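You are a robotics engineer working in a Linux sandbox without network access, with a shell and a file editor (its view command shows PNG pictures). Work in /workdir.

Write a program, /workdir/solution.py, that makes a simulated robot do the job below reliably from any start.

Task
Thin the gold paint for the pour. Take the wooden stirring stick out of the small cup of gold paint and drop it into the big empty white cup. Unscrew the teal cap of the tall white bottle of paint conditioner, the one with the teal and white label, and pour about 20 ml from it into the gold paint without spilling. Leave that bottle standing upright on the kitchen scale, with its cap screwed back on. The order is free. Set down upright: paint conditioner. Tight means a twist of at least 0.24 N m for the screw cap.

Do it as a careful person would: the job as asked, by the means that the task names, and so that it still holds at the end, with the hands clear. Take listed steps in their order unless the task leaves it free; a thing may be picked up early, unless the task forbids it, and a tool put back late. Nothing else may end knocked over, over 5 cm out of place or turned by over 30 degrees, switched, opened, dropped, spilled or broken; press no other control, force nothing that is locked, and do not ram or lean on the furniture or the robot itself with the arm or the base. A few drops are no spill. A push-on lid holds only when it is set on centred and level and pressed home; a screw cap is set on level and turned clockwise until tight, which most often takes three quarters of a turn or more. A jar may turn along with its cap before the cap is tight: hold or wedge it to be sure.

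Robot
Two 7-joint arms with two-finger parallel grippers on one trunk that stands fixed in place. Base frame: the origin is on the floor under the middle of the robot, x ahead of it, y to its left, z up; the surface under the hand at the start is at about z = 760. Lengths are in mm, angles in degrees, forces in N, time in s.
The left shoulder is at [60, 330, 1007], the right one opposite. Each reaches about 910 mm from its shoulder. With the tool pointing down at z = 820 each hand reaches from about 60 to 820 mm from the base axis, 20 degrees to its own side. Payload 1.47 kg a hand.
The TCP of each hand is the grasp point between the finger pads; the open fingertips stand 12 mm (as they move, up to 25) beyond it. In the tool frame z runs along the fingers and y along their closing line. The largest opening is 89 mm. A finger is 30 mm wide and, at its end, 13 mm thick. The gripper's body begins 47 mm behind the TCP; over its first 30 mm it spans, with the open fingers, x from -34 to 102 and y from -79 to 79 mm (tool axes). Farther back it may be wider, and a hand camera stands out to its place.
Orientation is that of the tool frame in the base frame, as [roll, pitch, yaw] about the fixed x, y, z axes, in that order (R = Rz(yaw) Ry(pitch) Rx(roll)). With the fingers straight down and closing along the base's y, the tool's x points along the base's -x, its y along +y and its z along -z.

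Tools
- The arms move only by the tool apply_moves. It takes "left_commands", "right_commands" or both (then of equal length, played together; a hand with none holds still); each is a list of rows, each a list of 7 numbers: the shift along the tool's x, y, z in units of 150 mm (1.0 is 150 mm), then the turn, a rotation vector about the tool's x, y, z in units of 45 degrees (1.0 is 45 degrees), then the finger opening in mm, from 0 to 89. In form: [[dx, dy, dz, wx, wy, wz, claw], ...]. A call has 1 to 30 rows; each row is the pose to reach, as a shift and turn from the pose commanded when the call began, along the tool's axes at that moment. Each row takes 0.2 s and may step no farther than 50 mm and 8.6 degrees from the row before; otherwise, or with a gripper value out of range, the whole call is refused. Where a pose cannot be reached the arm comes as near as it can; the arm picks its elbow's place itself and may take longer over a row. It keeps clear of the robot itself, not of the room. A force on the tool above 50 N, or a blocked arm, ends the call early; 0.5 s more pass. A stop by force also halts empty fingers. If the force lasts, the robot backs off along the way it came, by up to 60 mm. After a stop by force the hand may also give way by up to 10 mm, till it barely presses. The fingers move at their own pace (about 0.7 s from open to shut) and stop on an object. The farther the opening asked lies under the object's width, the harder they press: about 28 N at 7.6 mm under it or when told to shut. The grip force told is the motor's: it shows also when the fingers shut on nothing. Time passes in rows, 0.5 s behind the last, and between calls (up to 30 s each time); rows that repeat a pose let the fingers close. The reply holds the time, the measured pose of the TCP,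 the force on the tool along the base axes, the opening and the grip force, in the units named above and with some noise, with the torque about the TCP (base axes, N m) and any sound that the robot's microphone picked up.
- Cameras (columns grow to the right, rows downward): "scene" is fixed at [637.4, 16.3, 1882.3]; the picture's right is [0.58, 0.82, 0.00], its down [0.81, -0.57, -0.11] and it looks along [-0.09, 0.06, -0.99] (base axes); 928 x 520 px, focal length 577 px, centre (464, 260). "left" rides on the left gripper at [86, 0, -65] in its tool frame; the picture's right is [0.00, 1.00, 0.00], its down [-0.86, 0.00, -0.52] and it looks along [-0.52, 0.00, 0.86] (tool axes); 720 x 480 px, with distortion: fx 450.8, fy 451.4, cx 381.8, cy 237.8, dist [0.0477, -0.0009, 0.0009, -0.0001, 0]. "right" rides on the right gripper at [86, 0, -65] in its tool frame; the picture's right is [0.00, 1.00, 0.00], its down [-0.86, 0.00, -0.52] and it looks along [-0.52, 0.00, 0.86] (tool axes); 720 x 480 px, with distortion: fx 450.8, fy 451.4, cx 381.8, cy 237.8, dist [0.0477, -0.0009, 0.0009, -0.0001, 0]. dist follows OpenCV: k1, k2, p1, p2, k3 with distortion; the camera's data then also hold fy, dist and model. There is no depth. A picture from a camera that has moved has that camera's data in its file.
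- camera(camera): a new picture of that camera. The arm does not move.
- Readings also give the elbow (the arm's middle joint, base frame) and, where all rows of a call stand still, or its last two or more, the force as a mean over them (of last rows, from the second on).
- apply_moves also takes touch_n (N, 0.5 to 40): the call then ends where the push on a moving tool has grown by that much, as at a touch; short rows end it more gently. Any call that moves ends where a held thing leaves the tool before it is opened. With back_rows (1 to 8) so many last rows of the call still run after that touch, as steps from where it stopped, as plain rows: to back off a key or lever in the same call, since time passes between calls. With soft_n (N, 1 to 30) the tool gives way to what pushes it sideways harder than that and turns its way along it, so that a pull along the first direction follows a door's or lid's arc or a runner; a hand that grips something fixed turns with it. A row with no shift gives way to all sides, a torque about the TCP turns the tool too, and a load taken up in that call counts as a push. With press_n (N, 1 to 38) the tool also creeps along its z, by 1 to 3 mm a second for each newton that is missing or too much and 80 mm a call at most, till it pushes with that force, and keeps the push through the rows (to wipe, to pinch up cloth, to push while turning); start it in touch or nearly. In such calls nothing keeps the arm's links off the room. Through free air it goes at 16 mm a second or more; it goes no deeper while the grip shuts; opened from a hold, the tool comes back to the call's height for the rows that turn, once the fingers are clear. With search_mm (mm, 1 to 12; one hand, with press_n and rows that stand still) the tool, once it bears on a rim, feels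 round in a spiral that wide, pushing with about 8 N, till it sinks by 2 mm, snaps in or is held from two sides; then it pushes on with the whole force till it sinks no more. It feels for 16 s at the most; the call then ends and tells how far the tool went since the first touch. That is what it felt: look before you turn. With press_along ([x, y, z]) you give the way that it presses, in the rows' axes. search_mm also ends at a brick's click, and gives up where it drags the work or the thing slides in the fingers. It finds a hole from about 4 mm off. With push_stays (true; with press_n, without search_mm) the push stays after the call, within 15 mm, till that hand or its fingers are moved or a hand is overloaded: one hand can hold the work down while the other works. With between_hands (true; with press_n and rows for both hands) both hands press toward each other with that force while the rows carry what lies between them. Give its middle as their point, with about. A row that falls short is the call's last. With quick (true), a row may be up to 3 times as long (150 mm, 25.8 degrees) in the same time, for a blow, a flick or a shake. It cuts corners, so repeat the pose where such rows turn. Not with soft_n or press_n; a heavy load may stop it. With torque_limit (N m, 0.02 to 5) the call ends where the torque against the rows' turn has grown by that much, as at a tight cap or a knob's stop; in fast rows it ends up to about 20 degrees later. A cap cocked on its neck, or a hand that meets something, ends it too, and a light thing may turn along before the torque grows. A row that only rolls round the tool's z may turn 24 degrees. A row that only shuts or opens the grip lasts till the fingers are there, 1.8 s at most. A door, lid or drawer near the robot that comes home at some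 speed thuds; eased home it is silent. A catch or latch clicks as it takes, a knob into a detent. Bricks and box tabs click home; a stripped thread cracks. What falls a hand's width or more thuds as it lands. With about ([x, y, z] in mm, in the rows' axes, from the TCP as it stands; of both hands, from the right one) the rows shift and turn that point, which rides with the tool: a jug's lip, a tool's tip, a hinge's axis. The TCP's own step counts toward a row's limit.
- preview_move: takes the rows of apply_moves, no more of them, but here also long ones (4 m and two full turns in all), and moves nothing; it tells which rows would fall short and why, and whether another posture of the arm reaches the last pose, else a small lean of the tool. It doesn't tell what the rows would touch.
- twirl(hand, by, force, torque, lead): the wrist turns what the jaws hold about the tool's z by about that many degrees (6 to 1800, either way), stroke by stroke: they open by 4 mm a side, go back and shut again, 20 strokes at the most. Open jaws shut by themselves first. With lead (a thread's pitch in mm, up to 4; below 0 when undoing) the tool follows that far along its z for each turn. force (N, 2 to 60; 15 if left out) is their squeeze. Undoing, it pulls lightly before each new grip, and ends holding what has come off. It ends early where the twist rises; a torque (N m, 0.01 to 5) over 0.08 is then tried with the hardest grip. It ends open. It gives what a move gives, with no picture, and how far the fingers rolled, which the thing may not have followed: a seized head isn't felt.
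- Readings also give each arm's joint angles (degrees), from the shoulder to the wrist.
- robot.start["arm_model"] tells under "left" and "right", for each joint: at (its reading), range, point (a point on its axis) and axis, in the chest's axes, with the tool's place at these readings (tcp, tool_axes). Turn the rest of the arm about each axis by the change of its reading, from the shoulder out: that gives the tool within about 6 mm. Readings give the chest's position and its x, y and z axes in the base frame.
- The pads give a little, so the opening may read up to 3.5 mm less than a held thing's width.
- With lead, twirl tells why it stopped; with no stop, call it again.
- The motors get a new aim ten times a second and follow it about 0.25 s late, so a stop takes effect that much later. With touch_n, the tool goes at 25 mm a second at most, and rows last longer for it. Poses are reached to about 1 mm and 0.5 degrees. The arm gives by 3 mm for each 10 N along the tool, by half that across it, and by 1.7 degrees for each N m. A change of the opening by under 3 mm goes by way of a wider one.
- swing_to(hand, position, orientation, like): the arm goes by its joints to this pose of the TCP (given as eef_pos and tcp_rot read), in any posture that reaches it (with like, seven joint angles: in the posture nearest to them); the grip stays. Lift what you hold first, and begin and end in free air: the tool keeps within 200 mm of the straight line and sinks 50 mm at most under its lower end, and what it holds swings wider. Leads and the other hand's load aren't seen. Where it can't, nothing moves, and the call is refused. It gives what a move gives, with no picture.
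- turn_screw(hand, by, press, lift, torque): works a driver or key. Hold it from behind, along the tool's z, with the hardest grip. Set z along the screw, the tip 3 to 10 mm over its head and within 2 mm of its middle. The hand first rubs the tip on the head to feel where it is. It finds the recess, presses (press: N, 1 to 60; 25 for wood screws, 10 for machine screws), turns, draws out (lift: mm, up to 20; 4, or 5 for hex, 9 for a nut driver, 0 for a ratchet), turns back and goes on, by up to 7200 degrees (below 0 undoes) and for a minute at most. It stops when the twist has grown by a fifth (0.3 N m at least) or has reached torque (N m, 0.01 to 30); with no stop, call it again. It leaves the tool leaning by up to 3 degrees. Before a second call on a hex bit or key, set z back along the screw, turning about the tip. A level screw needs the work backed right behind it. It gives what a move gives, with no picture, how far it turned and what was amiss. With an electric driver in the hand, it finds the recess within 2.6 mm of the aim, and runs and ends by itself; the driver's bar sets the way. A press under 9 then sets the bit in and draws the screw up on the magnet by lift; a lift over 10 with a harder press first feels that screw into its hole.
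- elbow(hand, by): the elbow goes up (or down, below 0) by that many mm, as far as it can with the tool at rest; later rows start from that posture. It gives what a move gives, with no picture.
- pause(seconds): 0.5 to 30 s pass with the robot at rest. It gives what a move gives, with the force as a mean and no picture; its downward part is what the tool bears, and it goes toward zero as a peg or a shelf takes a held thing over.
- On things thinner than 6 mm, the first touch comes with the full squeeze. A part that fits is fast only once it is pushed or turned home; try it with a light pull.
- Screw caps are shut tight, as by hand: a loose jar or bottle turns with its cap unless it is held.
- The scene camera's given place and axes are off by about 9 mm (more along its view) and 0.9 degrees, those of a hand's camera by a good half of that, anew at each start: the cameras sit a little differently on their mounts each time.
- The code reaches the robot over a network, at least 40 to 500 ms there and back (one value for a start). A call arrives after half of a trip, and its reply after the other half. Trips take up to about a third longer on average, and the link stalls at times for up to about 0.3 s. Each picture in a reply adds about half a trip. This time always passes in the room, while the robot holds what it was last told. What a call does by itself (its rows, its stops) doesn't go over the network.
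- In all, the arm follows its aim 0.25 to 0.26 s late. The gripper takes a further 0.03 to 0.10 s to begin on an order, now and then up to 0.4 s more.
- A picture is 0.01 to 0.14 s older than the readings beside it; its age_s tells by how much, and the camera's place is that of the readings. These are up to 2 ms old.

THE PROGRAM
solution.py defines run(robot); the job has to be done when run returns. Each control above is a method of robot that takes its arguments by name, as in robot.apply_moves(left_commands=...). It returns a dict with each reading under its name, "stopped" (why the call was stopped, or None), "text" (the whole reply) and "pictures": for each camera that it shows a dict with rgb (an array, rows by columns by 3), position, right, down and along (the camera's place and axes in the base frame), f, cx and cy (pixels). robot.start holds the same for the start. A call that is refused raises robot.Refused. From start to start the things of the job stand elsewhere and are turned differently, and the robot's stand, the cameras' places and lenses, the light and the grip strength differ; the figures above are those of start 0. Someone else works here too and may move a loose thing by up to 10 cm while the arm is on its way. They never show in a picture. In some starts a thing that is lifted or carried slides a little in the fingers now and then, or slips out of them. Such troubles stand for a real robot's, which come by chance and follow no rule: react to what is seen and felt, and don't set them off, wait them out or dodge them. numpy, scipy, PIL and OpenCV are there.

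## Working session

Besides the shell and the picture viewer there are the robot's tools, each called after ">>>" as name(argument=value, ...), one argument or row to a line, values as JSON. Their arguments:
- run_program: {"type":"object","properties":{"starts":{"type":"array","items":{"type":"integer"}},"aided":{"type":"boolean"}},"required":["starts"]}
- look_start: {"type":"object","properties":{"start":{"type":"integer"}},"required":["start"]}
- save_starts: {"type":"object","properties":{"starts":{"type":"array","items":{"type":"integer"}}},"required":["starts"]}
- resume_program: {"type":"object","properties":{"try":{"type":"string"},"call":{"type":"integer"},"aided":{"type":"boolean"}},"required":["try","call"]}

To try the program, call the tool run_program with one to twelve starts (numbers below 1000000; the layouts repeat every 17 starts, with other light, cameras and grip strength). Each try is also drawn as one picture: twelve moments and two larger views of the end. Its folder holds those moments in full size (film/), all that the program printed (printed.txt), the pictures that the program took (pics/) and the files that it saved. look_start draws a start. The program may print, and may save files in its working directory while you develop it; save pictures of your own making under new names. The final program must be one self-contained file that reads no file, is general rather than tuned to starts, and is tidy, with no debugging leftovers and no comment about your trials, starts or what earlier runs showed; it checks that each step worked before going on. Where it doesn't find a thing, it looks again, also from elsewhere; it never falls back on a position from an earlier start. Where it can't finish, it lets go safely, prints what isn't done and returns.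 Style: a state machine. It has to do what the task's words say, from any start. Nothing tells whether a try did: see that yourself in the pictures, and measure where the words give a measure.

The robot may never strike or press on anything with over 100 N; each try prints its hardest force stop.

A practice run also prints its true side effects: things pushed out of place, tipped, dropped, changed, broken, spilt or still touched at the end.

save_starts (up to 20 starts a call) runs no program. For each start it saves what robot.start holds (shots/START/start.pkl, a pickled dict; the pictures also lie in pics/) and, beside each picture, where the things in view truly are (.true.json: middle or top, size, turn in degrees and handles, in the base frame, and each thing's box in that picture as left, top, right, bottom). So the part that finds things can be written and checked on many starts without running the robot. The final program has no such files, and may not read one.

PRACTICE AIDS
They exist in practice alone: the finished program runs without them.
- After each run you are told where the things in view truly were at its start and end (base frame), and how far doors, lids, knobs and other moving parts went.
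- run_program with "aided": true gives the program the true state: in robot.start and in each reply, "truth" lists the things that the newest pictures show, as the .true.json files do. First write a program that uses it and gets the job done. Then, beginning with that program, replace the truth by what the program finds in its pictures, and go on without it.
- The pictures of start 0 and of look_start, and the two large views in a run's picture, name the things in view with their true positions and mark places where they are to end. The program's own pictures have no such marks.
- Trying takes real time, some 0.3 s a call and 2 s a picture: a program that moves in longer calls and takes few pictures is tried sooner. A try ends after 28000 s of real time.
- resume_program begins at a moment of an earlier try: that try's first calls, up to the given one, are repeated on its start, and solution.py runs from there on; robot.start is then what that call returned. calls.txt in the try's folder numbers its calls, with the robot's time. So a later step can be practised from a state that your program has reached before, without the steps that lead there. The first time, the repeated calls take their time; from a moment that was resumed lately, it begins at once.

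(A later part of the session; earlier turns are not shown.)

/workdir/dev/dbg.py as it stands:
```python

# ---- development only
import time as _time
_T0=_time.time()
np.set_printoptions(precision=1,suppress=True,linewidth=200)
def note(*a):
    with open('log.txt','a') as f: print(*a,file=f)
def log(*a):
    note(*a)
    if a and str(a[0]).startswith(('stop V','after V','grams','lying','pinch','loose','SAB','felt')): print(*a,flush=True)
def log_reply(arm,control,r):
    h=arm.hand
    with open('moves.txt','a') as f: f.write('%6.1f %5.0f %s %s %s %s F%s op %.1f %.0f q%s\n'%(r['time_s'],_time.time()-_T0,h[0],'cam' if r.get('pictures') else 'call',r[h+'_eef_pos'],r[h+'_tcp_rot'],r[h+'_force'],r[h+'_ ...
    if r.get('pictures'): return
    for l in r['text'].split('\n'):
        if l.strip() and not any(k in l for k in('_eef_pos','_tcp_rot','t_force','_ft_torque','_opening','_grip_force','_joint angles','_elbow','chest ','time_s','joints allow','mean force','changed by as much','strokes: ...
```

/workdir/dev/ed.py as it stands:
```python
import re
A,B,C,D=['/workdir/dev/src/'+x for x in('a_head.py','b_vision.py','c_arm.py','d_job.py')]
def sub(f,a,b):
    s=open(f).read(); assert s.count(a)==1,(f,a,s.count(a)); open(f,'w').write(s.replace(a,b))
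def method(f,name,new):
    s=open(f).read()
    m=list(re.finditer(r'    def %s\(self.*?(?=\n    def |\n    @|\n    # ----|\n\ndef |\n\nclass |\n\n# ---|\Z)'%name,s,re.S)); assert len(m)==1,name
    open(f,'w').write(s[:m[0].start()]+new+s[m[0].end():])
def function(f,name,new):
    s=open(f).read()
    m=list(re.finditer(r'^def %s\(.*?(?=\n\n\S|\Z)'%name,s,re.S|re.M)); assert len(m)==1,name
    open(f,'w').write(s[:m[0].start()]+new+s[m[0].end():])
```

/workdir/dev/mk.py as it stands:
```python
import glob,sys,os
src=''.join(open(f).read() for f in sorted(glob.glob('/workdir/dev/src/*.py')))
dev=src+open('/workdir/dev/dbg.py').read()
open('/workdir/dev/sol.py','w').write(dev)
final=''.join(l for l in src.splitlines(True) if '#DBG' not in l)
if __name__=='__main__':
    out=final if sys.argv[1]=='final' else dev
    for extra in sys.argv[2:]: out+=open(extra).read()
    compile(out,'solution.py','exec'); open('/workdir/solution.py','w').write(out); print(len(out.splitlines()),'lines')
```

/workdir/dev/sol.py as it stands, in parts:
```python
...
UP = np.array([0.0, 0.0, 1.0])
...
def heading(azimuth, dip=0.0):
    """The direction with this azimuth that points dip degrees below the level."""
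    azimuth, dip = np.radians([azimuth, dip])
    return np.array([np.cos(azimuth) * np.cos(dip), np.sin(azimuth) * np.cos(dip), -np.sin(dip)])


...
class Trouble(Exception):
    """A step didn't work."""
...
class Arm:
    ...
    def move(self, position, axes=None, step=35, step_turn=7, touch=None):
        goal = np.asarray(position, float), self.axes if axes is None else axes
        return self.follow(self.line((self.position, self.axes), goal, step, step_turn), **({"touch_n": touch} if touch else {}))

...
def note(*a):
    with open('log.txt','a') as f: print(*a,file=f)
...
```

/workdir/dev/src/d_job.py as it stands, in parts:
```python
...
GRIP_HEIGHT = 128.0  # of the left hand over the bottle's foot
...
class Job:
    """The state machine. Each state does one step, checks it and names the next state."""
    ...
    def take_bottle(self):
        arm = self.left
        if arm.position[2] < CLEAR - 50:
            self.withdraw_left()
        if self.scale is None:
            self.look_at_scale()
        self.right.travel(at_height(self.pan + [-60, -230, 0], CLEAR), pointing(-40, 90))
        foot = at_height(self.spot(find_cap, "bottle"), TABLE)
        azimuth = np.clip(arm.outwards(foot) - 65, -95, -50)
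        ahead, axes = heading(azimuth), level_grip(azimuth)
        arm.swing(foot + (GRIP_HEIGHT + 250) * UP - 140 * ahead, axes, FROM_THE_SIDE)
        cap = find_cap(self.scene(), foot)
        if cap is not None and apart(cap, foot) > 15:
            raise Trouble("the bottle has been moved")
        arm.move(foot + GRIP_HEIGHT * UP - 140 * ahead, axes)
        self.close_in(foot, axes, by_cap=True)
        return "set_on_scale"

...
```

```bash
cd /workdir/runs; ls -d 015_*| tr '\n' ' '; grep -A40 "^KEYS" 015_start104/solution.py | cut -c1-200; for t in 015_*; do echo "$t: $(grep -v '^\(grams\|stop\|after\|felt\|dose\|==\|   >>\|mount\|gold\|bottle\|cap\|aim\|spout\|set down\|hold\|mouth\|touched\|tight\|big\)' $t/printed.txt | cut -c1-70 | uniq | tr '\n' '|' | cut -c1-260)"; done
```

```text
015_start100 015_start101 015_start102 015_start103 015_start104 015_start105 015_start106 015_start107 015_start108 015_start109 015_start110 015_start111 KEYS={351.9:100,331.2:101,353.2:102,311.5:103,341.4:104,341.7:105,339.4:106,344.9:107,337.0:108,345.3:109,329.6:110,301.9:111,323.7:112,336.8:113,340.3:114,359.4:115}
def let_slip(arm,secs=1.0):
    load=arm.load; log('SAB drop',load,arm.position)
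    arm.open(89 if load=='bottle' else 50); arm.rest(secs); arm.claw=0.0; arm.follow([(arm.position,arm.axes)]*2); arm.load=load
def hook(cls,name,cond,act):
    old=getattr(cls,name); st={'done':False}
    def new(self,*a,**k):
        if not st['done'] and cond(self,*a,**k):
            st['done']=True; act(self,*a,**k)
        return old(self,*a,**k)
    setattr(cls,name,new)
def part(share):
    def act(arm,position,*a,**k):
        p=arm.position+(np.array(position)-arm.position)*share
        (Arm.carry if arm.load=='bottle' else Arm.move)(arm,p); let_slip(arm)
    return act
def run(robot):
    global WANTED
    k=KEYS.get(round(robot.start['left_eef_pos'][0],1)); job=Job(robot); print('case',k)
    far=lambda a,p,d=100: apart(a.position,p)>d
    if k==100: hook(Arm,'move',lambda a,*r,**kw:a.load=='stick',part(0.4))
    if k==101: hook(Arm,'move',lambda a,p,*r,**kw:a.load=='stick' and far(a,p),part(0.1))
    if k in(102,112): hook(Arm,'move',lambda a,p,*r,**kw:a.load=='stick' and far(a,p),part(0.45))
    if k in(103,113): hook(Arm,'move',lambda a,p,*r,**kw:a.load=='stick' and far(a,p),part(0.7))
    if k==104: hook(Arm,'carry',lambda a,p,*r,**kw:far(a,p,60),part(0.1))
    if k==105: hook(Arm,'carry',lambda a,p,*r,**kw:not job.capped and far(a,p) and a.position[0]>660,part(0.5))
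    if k==106: hook(Arm,'carry',lambda a,p,*r,**kw:not job.capped,part(0.3))
    if k==107: hook(Arm,'move',lambda a,p,*r,**kw:a.load=='cap',part(0.5))
    if k==108: hook(Arm,'move',lambda a,p,*r,**kw:a.load=='cap' and far(a,p),part(0.6))
    if k==109: hook(Arm,'move',lambda a,p,*r,**kw:a.load=='cap' and job.pours and far(a,p),part(0.5))
    if k==110:
        old=Job.dose
        def dose(self):
            global WANTED
            WANTED=12.0 if self.pours==1 else 20.0
            old(self); WANTED=20.0
        Job.dose=dose
    if k==111:
        def fail(self): raise Trouble('forced')
        Job.pour=fail
    with warnings.catch_warnings():
015_start100: case 100|SAB drop stick [824.9  48.  909.9]|Done, with 22 ml poured.|
015_start101: case 101|SAB drop stick [ 347.7 -453.1 1115.9]|drop_stick: the stick slipped out of the fingers|lying (array([ 450., -420.,  778.]), array([ 0.9,  0.5, -0. ])) 0.9907|lying (array([ 429., -427.,  778.]), array([ 0.9,  0.5, -0. ])) 0.9946|lying (array([ 428., -
015_start102: case 102|SAB drop stick [ 353.7 -349.9 1099.2]|drop_stick: the stick slipped out of the fingers|lying (array([ 438., -324.,  778.]), array([ 0.9,  0.5, -0. ])) 0.9934|lying (array([ 437., -305.,  778.]), array([ 0.9,  0.5, -0. ])) 0.9945|lying (array([ 434., -
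015_start103: case 103|SAB drop stick [ 520.2 -132.  1064.2]|drop_stick: the stick slipped out of the fingers|lying (array([ 506., -148.,  778.]), array([-0.8, -0.6, -0. ])) 0.9918|lying (array([ 505., -163.,  778.]), array([-0.8, -0.6, -0. ])) 0.9875|lying (array([ 504., -
015_start104: case 104|set_on_scale: the bottle slipped out of the fingers|SAB drop bottle [437.  312.4 961.4]|set_on_scale: the bottle slipped out of the fingers|recover_bottle: the hand met something beside the bottle|Giving up at the step 'recover_bottle'.|Not done: 20 m
015_start105: case 105|set_on_scale: the bottle slipped out of the fingers|carry_to_paint: the gold paint has been moved|carry_to_paint: the bottle slipped out of the fingers|Done, with 24 ml poured.|
015_start106: case 106|SAB drop bottle [488.1 -27.8 923.7]|Done, with 21 ml poured.|
015_start107: case 107|SAB drop cap [ 439.2  -31.7 1028. ]|put_cap_down: the cap slipped out of the fingers|unscrew: the cap hasn't come off|Giving up at the step 'unscrew'.|Not done: 20 ml poured, cap screwed on.|
015_start108: case 108|unscrew: the cap hasn't come off|Giving up at the step 'unscrew'.|Not done: 20 ml poured, cap screwed on.|
015_start109: case 109|SAB drop cap [ 500.1 -111.  1079. ]|screw_on: the cap slipped out of the fingers|loose cap [485.4 -95.8 778. ]|carry_to_paint: the bottle slipped out of the fingers|take_cap: the right arm was stopped (stopped in row 7 (right hand): th|take_cap: the r
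015_start110: case 110|Done, with 20 ml poured.|
015_start111: case 111|pour: forced|Giving up at the step 'pour'.|Not done: 20 ml poured, cap screwed on, bottle on the scale.|
```

```bash
cd /workdir/dev; python3 - <<'E'
from ed import *
sub(D,'''        arm.move(foot + GRIP_HEIGHT * UP - 140 * ahead, axes)
''','''        if arm.move(foot + GRIP_HEIGHT * UP - 140 * ahead, axes, step=5, touch=4):
            raise Trouble("the hand met something beside the bottle")
''')
E
cat > x_mov.py <<'E'

def run(robot):
    rng=np.random.default_rng(int(abs(robot.start['left_eef_pos'][0])*10)); job=Job(robot)
    def off(name):
        a=rng.uniform(0,360); d=rng.uniform(60,100); print('STALE',name,round(a),round(d)); note('STALE',name,a,d); return d*heading(a)
    seen=Counter(); old=Job.spot; real_find=find_cap; st={}
    def spot(self,finder,name):
        p=old(self,finder,name); seen[name]+=1
        if seen[name]>1: return p
        if name in('gold paint','big cup'): return p+off(name)
        if name=='bottle':
            st['b']=True; return p+off(name)
        return p
    Job.spot=spot
    def fc(view,near=None,*a,**k):
        if near is not None and st.pop('b',False): return None
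        return real_find(view,near,*a,**k)
    globals()['find_cap']=fc
    def before(name,act):
        o=getattr(Job,name)
        def new(self):
            seen[name]+=1
            if seen[name]==1: act(self)
            return o(self)
        setattr(Job,name,new)
    before('set_on_scale',lambda s:setattr(s,'scale',s.scale+off('scale')))
    before('carry_to_paint',lambda s:setattr(s,'gold_cup',s.gold_cup+off('gold2')))
    before('take_cap',lambda s:setattr(s,'cap',s.cap+off('cap')))
    with warnings.catch_warnings():
        warnings.simplefilter("ignore")
        job.run()
E
python3 mk.py dev x_mov.py
```

```text
1559 lines
```

>>> run_program(
  starts=[324,325,326,327,328,329,330,331,332,333,334,335],
)

```text
start 324: the program ran to its end; ended at 549 s after 293 calls; force stops 0; side effects: none; picture: runs/027_start324/film.png
truly, at the start (base frame, mm): gold stirring stick middle [810.0, 22.0, 852.0], turned -145.0 degrees; big cup middle [419.0, -191.0, 819.0], turned 103.0 degrees; paint conditioner bottle middle [375.0, 363.0, 869.0], turned 2.0 degrees; gold paint cup middle [824.0, 32.0, 829.0], turned -90.0 degrees; kitchen scale pan top [488.0, -30.0, 778.0], turned -90.0 degrees; screw cap middle [375.0, 363.0, 973.0], turned 2.0 degrees; kitchen scale tare button middle [384.0, -85.0, 779.0], slid to -0.0 (shut 0.0, open 2.0)
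truly, at the end (base frame, mm): gold stirring stick middle [419.0, -193.0, 821.0], turned -127.0 degrees; big cup middle [419.0, -191.0, 819.0], turned 103.0 degrees; paint conditioner bottle middle [489.0, -29.0, 887.0], turned -1.0 degrees; gold paint cup middle [824.0, 32.0, 829.0], turned -90.0 degrees; screw cap middle [489.0, -29.0, 991.0], turned 3.0 degrees; kitchen scale tare button middle [384.0, -85.0, 779.0], slid to -0.0 (shut 0.0, open 2.0); kitchen scale middle [470.0, -30.0, 769.0], turned -90.0 degrees
truly, parts that move: kitchen scale tare button slides from 0 (shut) to 2 (open) mm: -0 at the start, -0 to -0 on the way, -0 at the end; gold paint flip lid turns from 0 (shut) to 150 (open) degrees: -0 at the start, -0 to -0 on the way, -0 at the end; hair dryer switch slides from 0 (shut) to 20 (open) mm: -0 at the start, -0 to -0 on the way, -0 at the end
STALE gold paint 289 80
take_stick: the gold paint isn't where it was seen
STALE big cup 359 74
STALE bottle 233 96
take_bottle: the bottle isn't where it was seen
STALE scale 53 63
grams [624, 624]
STALE gold2 292 66
after V 18.8
grams [604, 604]
STALE cap 39 78
grams [608, 608]
Done, with 20 ml poured.

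start 325: the program ran to its end; ended at 592 s after 317 calls; force stops 0; side effects: none; picture: runs/027_start325/film.png
truly, at the start (base frame, mm): gold stirring stick middle [810.0, 22.0, 852.0], turned -145.0 degrees; big cup middle [601.0, -331.0, 819.0], turned -11.0 degrees; paint conditioner bottle middle [429.0, 348.0, 869.0], turned 68.0 degrees; gold paint cup middle [824.0, 32.0, 829.0], turned -90.0 degrees; kitchen scale pan top [488.0, -30.0, 778.0], turned -90.0 degrees; screw cap middle [429.0, 348.0, 973.0], turned 68.0 degrees; kitchen scale tare button middle [384.0, -85.0, 779.0], slid to -0.0 (shut 0.0, open 2.0); kitchen scale middle [470.0, -30.0, 769.0], turned -90.0 degrees
truly, at the end (base frame, mm): gold stirring stick middle [581.0, -331.0, 818.0], turned -179.0 degrees; big cup middle [601.0, -331.0, 819.0], turned -11.0 degrees; paint conditioner bottle middle [490.0, -30.0, 887.0], turned 73.0 degrees; gold paint cup middle [824.0, 32.0, 829.0], turned -90.0 degrees; screw cap middle [490.0, -30.0, 991.0], turned -111.0 degrees; kitchen scale tare button middle [384.0, -85.0, 779.0], slid to -0.0 (shut 0.0, open 2.0); kitchen scale middle [470.0, -30.0, 769.0], turned -90.0 degrees
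truly, parts that move: kitchen scale tare button slides from 0 (shut) to 2 (open) mm: -0 at the start, -0 to -0 on the way, -0 at the end; gold paint flip lid turns from 0 (shut) to 150 (open) degrees: -0 at the start, -0 to -0 on the way, -0 at the end; hair dryer switch slides from 0 (shut) to 20 (open) mm: -0 at the start, -0 to -0 on the way, -0 at the end
STALE gold paint 49 66
take_stick: the gold paint isn't where it was seen
STALE big cup 38 75
drop_stick: the big cup isn't where it was seen
STALE bottle 239 68
STALE scale 360 88
set_on_scale: the bottle slipped out of the fingers
grams [624, 624]
STALE gold2 214 69
after V 19.1
grams [603, 603]
STALE cap 162 93
felt in [ 0.2 -0.  -0.6]
grams [607, 607]
Done, with 21 ml poured.

start 326: the program ran to its end; ended at 424 s after 222 calls; force stops 0; side effects: none; picture: runs/027_start326/film.png
truly, at the start (base frame, mm): gold stirring stick middle [760.0, 23.0, 852.0], turned -145.0 degrees; big cup middle [501.0, -423.0, 819.0], turned -117.0 degrees; paint conditioner bottle middle [412.0, 171.0, 869.0], turned 154.0 degrees; gold paint cup middle [774.0, 32.0, 829.0], turned -90.0 degrees; kitchen scale pan top [438.0, -30.0, 778.0], turned -90.0 degrees; screw cap middle [412.0, 171.0, 973.0], turned 154.0 degrees; kitchen scale tare button middle [334.0, -85.0, 779.0], slid to -0.0 (shut 0.0, open 2.0); kitchen scale middle [420.0, -30.0, 769.0], turned -90.0 degrees
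truly, at the end (base frame, mm): big cup middle [501.0, -423.0, 819.0], turned -117.0 degrees; paint conditioner bottle middle [414.0, 171.0, 869.0], turned 153.0 degrees; gold paint cup middle [774.0, 32.0, 829.0], turned -90.0 degrees; kitchen scale pan top [438.0, -30.0, 778.0], turned -90.0 degrees; screw cap middle [414.0, 171.0, 973.0], turned 153.0 degrees; small cup middle [565.0, -525.0, 789.0], turned -90.0 degrees; small cup middle [600.0, -610.0, 789.0], turned -90.0 degrees
truly, parts that move: kitchen scale tare button slides from 0 (shut) to 2 (open) mm: -0 at the start, -0 to -0 on the way, -0 at the end; gold paint flip lid turns from 0 (shut) to 150 (open) degrees: -0 at the start, -0 to -0 on the way, -0 at the end; hair dryer switch slides from 0 (shut) to 20 (open) mm: -0 at the start, -0 to -0 on the way, -0 at the end; black paint flip lid turns from 0 (shut) to 150 (open) degrees: -0 at the start, -0 to -0 on the way, -0 at the end
STALE gold paint 31 61
take_stick: the gold paint isn't where it was seen
take_stick: the gold paint isn't where it was seen
STALE big cup 123 92
STALE bottle 124 94
STALE scale 153 73
set_on_scale: the scale isn't to be seen
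set_on_scale: the scale isn't to be seen
set_on_scale: the scale isn't to be seen
set_on_scale: the scale isn't to be seen
set_on_scale: the scale isn't to be seen
Giving up at the step 'set_on_scale'.
Not done: 20 ml poured, cap screwed on, bottle on the scale.

start 327: the program ran to its end; ended at 406 s after 231 calls; force stops 0; side effects: none; picture: runs/027_start327/film.png
truly, at the start (base frame, mm): gold stirring stick middle [810.0, 22.0, 852.0], turned -145.0 degrees; big cup middle [557.0, -330.0, 819.0], turned -179.0 degrees; paint conditioner bottle middle [375.0, 260.0, 869.0], turned -146.0 degrees; gold paint cup middle [824.0, 32.0, 829.0], turned -90.0 degrees; kitchen scale pan top [488.0, -30.0, 778.0], turned -90.0 degrees; screw cap middle [375.0, 260.0, 973.0], turned -146.0 degrees; kitchen scale tare button middle [384.0, -85.0, 779.0], slid to -0.0 (shut 0.0, open 2.0); kitchen scale middle [470.0, -30.0, 769.0], turned -90.0 degrees
truly, at the end (base frame, mm): gold stirring stick middle [536.0, -332.0, 818.0], turned -173.0 degrees; big cup middle [557.0, -330.0, 819.0], turned -179.0 degrees; paint conditioner bottle middle [374.0, 260.0, 869.0], turned -146.0 degrees; gold paint cup middle [824.0, 32.0, 829.0], turned -90.0 degrees; kitchen scale pan top [488.0, -30.0, 778.0], turned -90.0 degrees; screw cap middle [374.0, 260.0, 973.0], turned -146.0 degrees; small cup middle [615.0, -525.0, 789.0], turned -90.0 degrees
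truly, parts that move: kitchen scale tare button slides from 0 (shut) to 2 (open) mm: -0 at the start, -0 to -0 on the way, -0 at the end; gold paint flip lid turns from 0 (shut) to 150 (open) degrees: -0 at the start, -0 to -0 on the way, -0 at the end; hair dryer switch slides from 0 (shut) to 20 (open) mm: -0 at the start, -0 to -0 on the way, -0 at the end
STALE gold paint 78 71
take_stick: the gold paint isn't where it was seen
STALE big cup 127 73
STALE bottle 241 93
STALE scale 188 66
set_on_scale: the scale isn't to be seen
set_on_scale: the scale isn't to be seen
set_on_scale: the scale isn't to be seen
set_on_scale: the scale isn't to be seen
set_on_scale: the scale isn't to be seen
Giving up at the step 'set_on_scale'.
Not done: 20 ml poured, cap screwed on, bottle on the scale.

start 328: the program ran to its end; ended at 380 s after 225 calls; force stops 0; side effects: none; picture: runs/027_start328/film.png
truly, at the start (base frame, mm): gold stirring stick middle [760.0, 22.0, 852.0], turned -145.0 degrees; big cup middle [438.0, -271.0, 819.0], turned 146.0 degrees; paint conditioner bottle middle [339.0, 156.0, 869.0], turned -44.0 degrees; gold paint cup middle [774.0, 32.0, 829.0], turned -90.0 degrees; kitchen scale pan top [438.0, -30.0, 778.0], turned -90.0 degrees; screw cap middle [339.0, 156.0, 973.0], turned -44.0 degrees; kitchen scale tare button middle [334.0, -85.0, 779.0], slid to -0.0 (shut 0.0, open 2.0); kitchen scale middle [420.0, -30.0, 769.0], turned -90.0 degrees
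truly, at the end (base frame, mm): gold stirring stick middle [457.0, -267.0, 818.0], turned 6.0 degrees; big cup middle [438.0, -271.0, 819.0], turned 146.0 degrees; paint conditioner bottle middle [340.0, 153.0, 869.0], turned -43.0 degrees; gold paint cup middle [774.0, 32.0, 829.0], turned -90.0 degrees; kitchen scale pan top [438.0, -30.0, 778.0], turned -90.0 degrees; screw cap middle [340.0, 153.0, 973.0], turned -43.0 degrees; small cup middle [565.0, -525.0, 789.0], turned -90.0 degrees; small cup middle [600.0, -610.0, 789.0], turned -90.0 degrees
truly, parts that move: kitchen scale tare button slides from 0 (shut) to 2 (open) mm: -0 at the start, -0 to -0 on the way, -0 at the end; gold paint flip lid turns from 0 (shut) to 150 (open) degrees: -0 at the start, -0 to -0 on the way, -0 at the end; hair dryer switch slides from 0 (shut) to 20 (open) mm: -0 at the start, -0 to -0 on the way, -0 at the end
STALE gold paint 312 89
take_stick: the gold paint isn't where it was seen
STALE big cup 162 94
drop_stick: the big cup isn't where it was seen
STALE bottle 44 74
STALE scale 227 66
set_on_scale: the scale isn't to be seen
set_on_scale: the scale isn't to be seen
set_on_scale: the scale isn't to be seen
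set_on_scale: the scale isn't to be seen
set_on_scale: the scale isn't to be seen
Giving up at the step 'set_on_scale'.
Not done: 20 ml poured, cap screwed on, bottle on the scale.

start 329: the program ran to its end; ended at 609 s after 317 calls; force stops 0; side effects: none; picture: runs/027_start329/film.png
truly, at the start (base frame, mm): gold stirring stick middle [810.0, 22.0, 852.0], turned -145.0 degrees; big cup middle [566.0, -343.0, 819.0], turned 62.0 degrees; paint conditioner bottle middle [339.0, 163.0, 869.0], turned 123.0 degrees; gold paint cup middle [824.0, 32.0, 829.0], turned -90.0 degrees; kitchen scale pan top [488.0, -30.0, 778.0], turned -90.0 degrees; screw cap middle [339.0, 163.0, 973.0], turned 123.0 degrees; kitchen scale middle [470.0, -30.0, 769.0], turned -90.0 degrees; kitchen scale tare button middle [384.0, -85.0, 779.0], slid to -0.0 (shut 0.0, open 2.0)
truly, at the end (base frame, mm): gold stirring stick middle [583.0, -347.0, 818.0], turned 0.0 degrees; big cup middle [566.0, -343.0, 819.0], turned 62.0 degrees; paint conditioner bottle middle [485.0, -29.0, 887.0], turned 162.0 degrees; gold paint cup middle [824.0, 32.0, 829.0], turned -90.0 degrees; screw cap middle [485.0, -29.0, 991.0], turned 159.0 degrees; kitchen scale tare button middle [384.0, -85.0, 779.0], slid to -0.0 (shut 0.0, open 2.0); kitchen scale middle [470.0, -30.0, 769.0], turned -90.0 degrees
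truly, parts that move: kitchen scale tare button slides from 0 (shut) to 2 (open) mm: -0 at the start, -0 to -0 on the way, -0 at the end; gold paint flip lid turns from 0 (shut) to 150 (open) degrees: -0 at the start, -0 to -0 on the way, -0 at the end; hair dryer switch slides from 0 (shut) to 20 (open) mm: -0 at the start, -0 to -0 on the way, -0 at the end
STALE gold paint 188 93
take_stick: the gold paint isn't where it was seen
STALE big cup 213 70
STALE bottle 354 84
take_bottle: the bottle isn't where it was seen
STALE scale 101 69
grams [624, 624]
STALE gold2 230 95
after V 18.4
grams [604, 604]
STALE cap 57 65
take_cap: the cap isn't where it was
loose cap [ 455.4 -187.4  779.8]
felt in [ 0.9 -0.5  0.4]
grams [608, 608]
Done, with 20 ml poured.

start 330: the program ran to its end; ended at 502 s after 284 calls; force stops 0; side effects: none; picture: runs/027_start330/film.png
truly, at the start (base frame, mm): gold stirring stick middle [860.0, 22.0, 852.0], turned -145.0 degrees; big cup middle [602.0, -368.0, 819.0], turned 20.0 degrees; paint conditioner bottle middle [541.0, 209.0, 869.0], turned 178.0 degrees; gold paint cup middle [874.0, 32.0, 829.0], turned -90.0 degrees; kitchen scale pan top [538.0, -30.0, 778.0], turned -90.0 degrees; screw cap middle [541.0, 209.0, 973.0], turned 178.0 degrees; kitchen scale tare button middle [434.0, -85.0, 779.0], slid to -0.0 (shut 0.0, open 2.0); kitchen scale middle [520.0, -30.0, 769.0], turned -90.0 degrees
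truly, at the end (base frame, mm): gold stirring stick middle [581.0, -369.0, 819.0], turned -174.0 degrees; big cup middle [602.0, -368.0, 819.0], turned 20.0 degrees; paint conditioner bottle middle [538.0, -26.0, 887.0], turned -169.0 degrees; gold paint cup middle [874.0, 31.0, 829.0], turned -90.0 degrees; screw cap middle [538.0, -26.0, 991.0], turned 8.0 degrees; kitchen scale tare button middle [434.0, -85.0, 779.0], slid to -0.0 (shut 0.0, open 2.0); kitchen scale middle [520.0, -30.0, 769.0], turned -90.0 degrees
truly, parts that move: kitchen scale tare button slides from 0 (shut) to 2 (open) mm: -0 at the start, -0 to -0 on the way, -0 at the end; gold paint flip lid turns from 0 (shut) to 150 (open) degrees: -0 at the start, -0 to -0 on the way, -0 at the end; hair dryer switch slides from 0 (shut) to 20 (open) mm: -0 at the start, -0 to -0 on the way, -0 at the end
STALE gold paint 144 98
take_stick: the gold paint isn't where it was seen
STALE big cup 349 89
drop_stick: the big cup isn't where it was seen
STALE bottle 99 63
STALE scale 356 61
grams [624, 624]
STALE gold2 77 63
after V 17.1
grams [605, 605]
STALE cap 8 78
grams [609, 609]
Done, with 19 ml poured.

start 331: the program ran to its end; ended at 465 s after 288 calls; force stops 0; side effects: none; picture: runs/027_start331/film.png
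truly, at the start (base frame, mm): gold stirring stick middle [810.0, 73.0, 852.0], turned -145.0 degrees; big cup middle [503.0, -326.0, 819.0], turned -7.0 degrees; paint conditioner bottle middle [367.0, 233.0, 869.0], turned -69.0 degrees; gold paint cup middle [824.0, 82.0, 829.0], turned -90.0 degrees; kitchen scale pan top [488.0, 20.0, 778.0], turned -90.0 degrees; screw cap middle [367.0, 233.0, 973.0], turned -69.0 degrees; kitchen scale tare button middle [384.0, -35.0, 779.0], slid to -0.0 (shut 0.0, open 2.0); kitchen scale middle [470.0, 20.0, 769.0], turned -90.0 degrees
truly, at the end (base frame, mm): gold stirring stick middle [484.0, -324.0, 818.0], turned 172.0 degrees; big cup middle [503.0, -326.0, 819.0], turned -7.0 degrees; paint conditioner bottle middle [487.0, 20.0, 887.0], turned -53.0 degrees; gold paint cup middle [823.0, 82.0, 829.0], turned -90.0 degrees; screw cap middle [487.0, 20.0, 991.0], turned -62.0 degrees; kitchen scale tare button middle [384.0, -35.0, 779.0], slid to -0.0 (shut 0.0, open 2.0); kitchen scale middle [470.0, 20.0, 769.0], turned -90.0 degrees
truly, parts that move: kitchen scale tare button slides from 0 (shut) to 2 (open) mm: -0 at the start, -0 to -0 on the way, -0 at the end; gold paint flip lid turns from 0 (shut) to 150 (open) degrees: -0 at the start, -0 to -0 on the way, -0 at the end; hair dryer switch slides from 0 (shut) to 20 (open) mm: -0 at the start, -0 to -0 on the way, -0 at the end
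STALE gold paint 180 83
take_stick: the gold paint isn't where it was seen
STALE big cup 304 75
STALE bottle 88 77
STALE scale 77 84
grams [624, 624]
STALE gold2 173 73
after V 18.0
grams [605, 605]
STALE cap 279 61
grams [609, 609]
Done, with 19 ml poured.

start 332: the program ran to its end; ended at 370 s after 218 calls; force stops 0; side effects: none; picture: runs/027_start332/film.png
truly, at the start (base frame, mm): gold stirring stick middle [810.0, 72.0, 852.0], turned -145.0 degrees; big cup middle [428.0, -185.0, 819.0], turned 82.0 degrees; paint conditioner bottle middle [403.0, 320.0, 869.0], turned -78.0 degrees; gold paint cup middle [824.0, 82.0, 829.0], turned -90.0 degrees; kitchen scale pan top [488.0, 20.0, 778.0], turned -90.0 degrees; screw cap middle [403.0, 320.0, 973.0], turned -78.0 degrees; kitchen scale tare button middle [384.0, -35.0, 779.0], slid to -0.0 (shut 0.0, open 2.0); kitchen scale middle [470.0, 20.0, 769.0], turned -90.0 degrees
truly, at the end (base frame, mm): big cup middle [428.0, -185.0, 819.0], turned 82.0 degrees; paint conditioner bottle middle [403.0, 318.0, 869.0], turned -77.0 degrees; gold paint cup middle [824.0, 82.0, 829.0], turned -90.0 degrees; kitchen scale pan top [488.0, 20.0, 778.0], turned -90.0 degrees; screw cap middle [403.0, 318.0, 973.0], turned -77.0 degrees; small cup middle [615.0, -475.0, 789.0], turned -90.0 degrees
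truly, parts that move: kitchen scale tare button slides from 0 (shut) to 2 (open) mm: -0 at the start, -0 to -0 on the way, -0 at the end; gold paint flip lid turns from 0 (shut) to 150 (open) degrees: -0 at the start, -0 to -0 on the way, -0 at the end; hair dryer switch slides from 0 (shut) to 20 (open) mm: -0 at the start, -0 to -0 on the way, -0 at the end
STALE gold paint 254 84
take_stick: the gold paint isn't where it was seen
STALE big cup 146 61
STALE bottle 329 95
STALE scale 134 63
set_on_scale: the scale isn't to be seen
set_on_scale: the scale isn't to be seen
set_on_scale: the scale isn't to be seen
set_on_scale: the scale isn't to be seen
set_on_scale: the scale isn't to be seen
Giving up at the step 'set_on_scale'.
Not done: 20 ml poured, cap screwed on, bottle on the scale.

start 333: the program ran to its end; ended at 529 s after 279 calls; force stops 0; side effects: none; picture: runs/027_start333/film.png
truly, at the start (base frame, mm): gold stirring stick middle [810.0, 22.0, 852.0], turned -145.0 degrees; big cup middle [470.0, -286.0, 819.0], turned -24.0 degrees; paint conditioner bottle middle [417.0, 395.0, 869.0], turned 119.0 degrees; gold paint cup middle [824.0, 32.0, 829.0], turned -90.0 degrees; kitchen scale pan top [488.0, -30.0, 778.0], turned -90.0 degrees; screw cap middle [417.0, 395.0, 973.0], turned 119.0 degrees; kitchen scale tare button middle [384.0, -85.0, 779.0], slid to -0.0 (shut 0.0, open 2.0); kitchen scale middle [470.0, -30.0, 769.0], turned -90.0 degrees
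truly, at the end (base frame, mm): gold stirring stick middle [451.0, -293.0, 818.0], turned -163.0 degrees; big cup middle [470.0, -286.0, 819.0], turned -24.0 degrees; paint conditioner bottle middle [486.0, -28.0, 887.0], turned 103.0 degrees; gold paint cup middle [824.0, 32.0, 829.0], turned -90.0 degrees; screw cap middle [486.0, -28.0, 991.0], turned 107.0 degrees; kitchen scale tare button middle [384.0, -85.0, 779.0], slid to -0.0 (shut 0.0, open 2.0); kitchen scale middle [470.0, -30.0, 769.0], turned -90.0 degrees
truly, parts that move: kitchen scale tare button slides from 0 (shut) to 2 (open) mm: -0 at the start, -0 to -0 on the way, -0 at the end; gold paint flip lid turns from 0 (shut) to 150 (open) degrees: -0 at the start, -0 to -0 on the way, -0 at the end; hair dryer switch slides from 0 (shut) to 20 (open) mm: -0 at the start, -0 to -0 on the way, -0 at the end
STALE gold paint 17 65
STALE big cup 108 93
STALE bottle 26 70
STALE scale 313 70
grams [624, 624]
STALE gold2 42 95
after V 17.8
grams [604, 604]
STALE cap 247 82
felt in [ 0.2  1.4 -0.1]
grams [608, 608]
Done, with 20 ml poured.

start 334: the program ran to its end; ended at 482 s after 300 calls; force stops 0; side effects: none; picture: runs/027_start334/film.png
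truly, at the start (base frame, mm): gold stirring stick middle [860.0, -27.0, 852.0], turned -145.0 degrees; big cup middle [628.0, -464.0, 819.0], turned -109.0 degrees; paint conditioner bottle middle [415.0, 273.0, 869.0], turned 79.0 degrees; gold paint cup middle [874.0, -18.0, 829.0], turned -90.0 degrees; kitchen scale pan top [538.0, -80.0, 778.0], turned -90.0 degrees; screw cap middle [415.0, 273.0, 973.0], turned 79.0 degrees; kitchen scale tare button middle [434.0, -135.0, 779.0], slid to -0.0 (shut 0.0, open 2.0); kitchen scale middle [520.0, -80.0, 769.0], turned -90.0 degrees
truly, at the end (base frame, mm): gold stirring stick middle [644.0, -471.0, 817.0], turned -22.0 degrees; big cup middle [628.0, -464.0, 819.0], turned -109.0 degrees; paint conditioner bottle middle [539.0, -75.0, 887.0], turned 81.0 degrees; gold paint cup middle [874.0, -18.0, 829.0], turned -90.0 degrees; screw cap middle [539.0, -75.0, 991.0], turned -94.0 degrees; kitchen scale tare button middle [434.0, -135.0, 779.0], slid to -0.0 (shut 0.0, open 2.0); kitchen scale middle [520.0, -80.0, 769.0], turned -90.0 degrees
truly, parts that move: kitchen scale tare button slides from 0 (shut) to 2 (open) mm: -0 at the start, -0 to -0 on the way, -0 at the end; gold paint flip lid turns from 0 (shut) to 150 (open) degrees: -0 at the start, -0 to -0 on the way, -0 at the end; hair dryer switch slides from 0 (shut) to 20 (open) mm: -0 at the start, -0 to -0 on the way, -0 at the end
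STALE gold paint 85 65
take_stick: the gold paint isn't where it was seen
STALE big cup 247 96
STALE bottle 131 64
STALE scale 279 69
grams [624, 624]
STALE gold2 141 64
after V 18.4
grams [605, 605]
STALE cap 190 72
take_cap: the cap isn't where it was
loose cap [ 528.5 -241.5  781.2]
felt in [-0.9 -0.9 -0.2]
grams [609, 609]
Done, with 19 ml poured.

start 335: the program ran to its end; ended at 420 s after 291 calls; force stops 0; side effects: none; picture: runs/027_start335/film.png
truly, at the start (base frame, mm): gold stirring stick middle [860.0, 22.0, 852.0], turned -145.0 degrees; big cup middle [484.0, -251.0, 819.0], turned -134.0 degrees; paint conditioner bottle middle [545.0, 171.0, 869.0], turned 127.0 degrees; gold paint cup middle [874.0, 32.0, 829.0], turned -90.0 degrees; kitchen scale pan top [538.0, -30.0, 778.0], turned -90.0 degrees; screw cap middle [545.0, 171.0, 973.0], turned 127.0 degrees; kitchen scale tare button middle [434.0, -85.0, 779.0], slid to -0.0 (shut 0.0, open 2.0); kitchen scale middle [520.0, -30.0, 769.0], turned -90.0 degrees
truly, at the end (base frame, mm): big cup middle [484.0, -251.0, 819.0], turned -134.0 degrees; paint conditioner bottle middle [537.0, -28.0, 887.0], turned 143.0 degrees; gold paint cup middle [874.0, 32.0, 829.0], turned -90.0 degrees; screw cap middle [648.0, -191.0, 769.0], turned -56.0 degrees; gold paint flip lid middle [873.0, -290.0, 858.0], turned to -0.0 degrees (shut 0.0, open 150.0); flip-top cap middle [873.0, -290.0, 848.0], turned -168.0 degrees; screw cap middle [833.0, -364.0, 893.0], turned -162.0 degrees; kitchen scale middle [520.0, -30.0, 769.0], turned -90.0 degrees; nozzle cap middle [997.0, -199.0, 914.0], turned -90.0 degrees; metallic gold paint bottle middle [873.0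, -290.0, 806.0], turned -168.0 degrees; kitchen scale tare button middle [434.0, -85.0, 779.0], slid to -0.0 (shut 0.0, open 2.0); silicone oil bottle middle [833.0, -364.0, 829.0], turned -162.0 degrees; canvas middle [900.0, 49.0, 791.0], turned -90.0 degrees; squeeze bottle middle [997.0, -199.0, 829.0], turned -90.0 degrees; black paint cup middle [730.0, -425.0, 789.0], turned -90.0 degrees; absorbent pad middle [956.0, 51.0, 761.0]
truly, parts that move: kitchen scale tare button slides from 0 (shut) to 2 (open) mm: -0 at the start, -0 to -0 on the way, -0 at the end; gold paint flip lid turns from 0 (shut) to 150 (open) degrees: -0 at the start, -0 to -0 on the way, -0 at the end; hair dryer switch slides from 0 (shut) to 20 (open) mm: -0 at the start, -0 to -0 on the way, -0 at the end
STALE gold paint 135 79
take_stick: the gold paint isn't where it was seen
STALE big cup 310 72
STALE bottle 80 70
STALE scale 146 95
set_on_scale: the scale isn't to be seen
grams [624, 624]
STALE gold2 164 76
after V 19.3
grams [603, 603]
STALE cap 65 84
take_cap: the right arm fell short of a pose
take_cap: the cap isn't where it was
recover_cap: the right arm fell short of a pose
recover_cap: the right arm fell short of a pose
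recover_cap: the right arm fell short of a pose
recover_cap: the right arm fell short of a pose
recover_cap: the right arm fell short of a pose
Giving up at the step 'recover_cap'.
let_go: the right arm fell short of a pose
Not done: cap screwed on.
```

```bash
cd /workdir; ls; ls dev; ls runs | tail -30; wc -l dev/src/*
```

```text
dev
pics
runs
shots
solution.py
start0
tab.py
base.py
camlib.py
data.py
dbg.py
digits.txt
e1.py
e10.py
e2.py
e3.py
e4.py
e5.py
e6.py
e7.py
e8.py
e9.py
ed.py
faces.pkl
kin.py
lint.py
mk.py
mont.py
mounts.pkl
pm.py
simdose.py
sol.py
src
src_v1
src_v2
src_v3
src_v4
t1.py
t10.py
t11.py
t12.py
t2.py
t20.py
t21.py
t22.py
t23.py
t24.py
t25.py
t26.py
t27.py
t3.py
t30.py
t31.py
t32.py
t33.py
t34.py
t35.py
t36.py
t37.py
t38.py
t39.py
t4.py
t5.py
t6.py
t7.py
t8.py
t9.py
vis1.py
x_a.py
x_b.py
x_c.py
x_cap.py
x_d.py
x_head.py
x_mov.py
x_sab.py
022_start309
022_start310
022_start311
023_start310
024_start310
025_start310
026_start312
026_start313
026_start314
026_start315
026_start316
026_start317
026_start318
026_start319
026_start320
026_start321
026_start322
026_start323
027_start324
027_start325
027_start326
027_start327
027_start328
027_start329
027_start330
027_start331
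027_start332
027_start333
027_start334
027_start335
   77 dev/src/a_head.py
  481 dev/src/b_vision.py
  248 dev/src/c_arm.py
  706 dev/src/d_job.py
 1512 total
```

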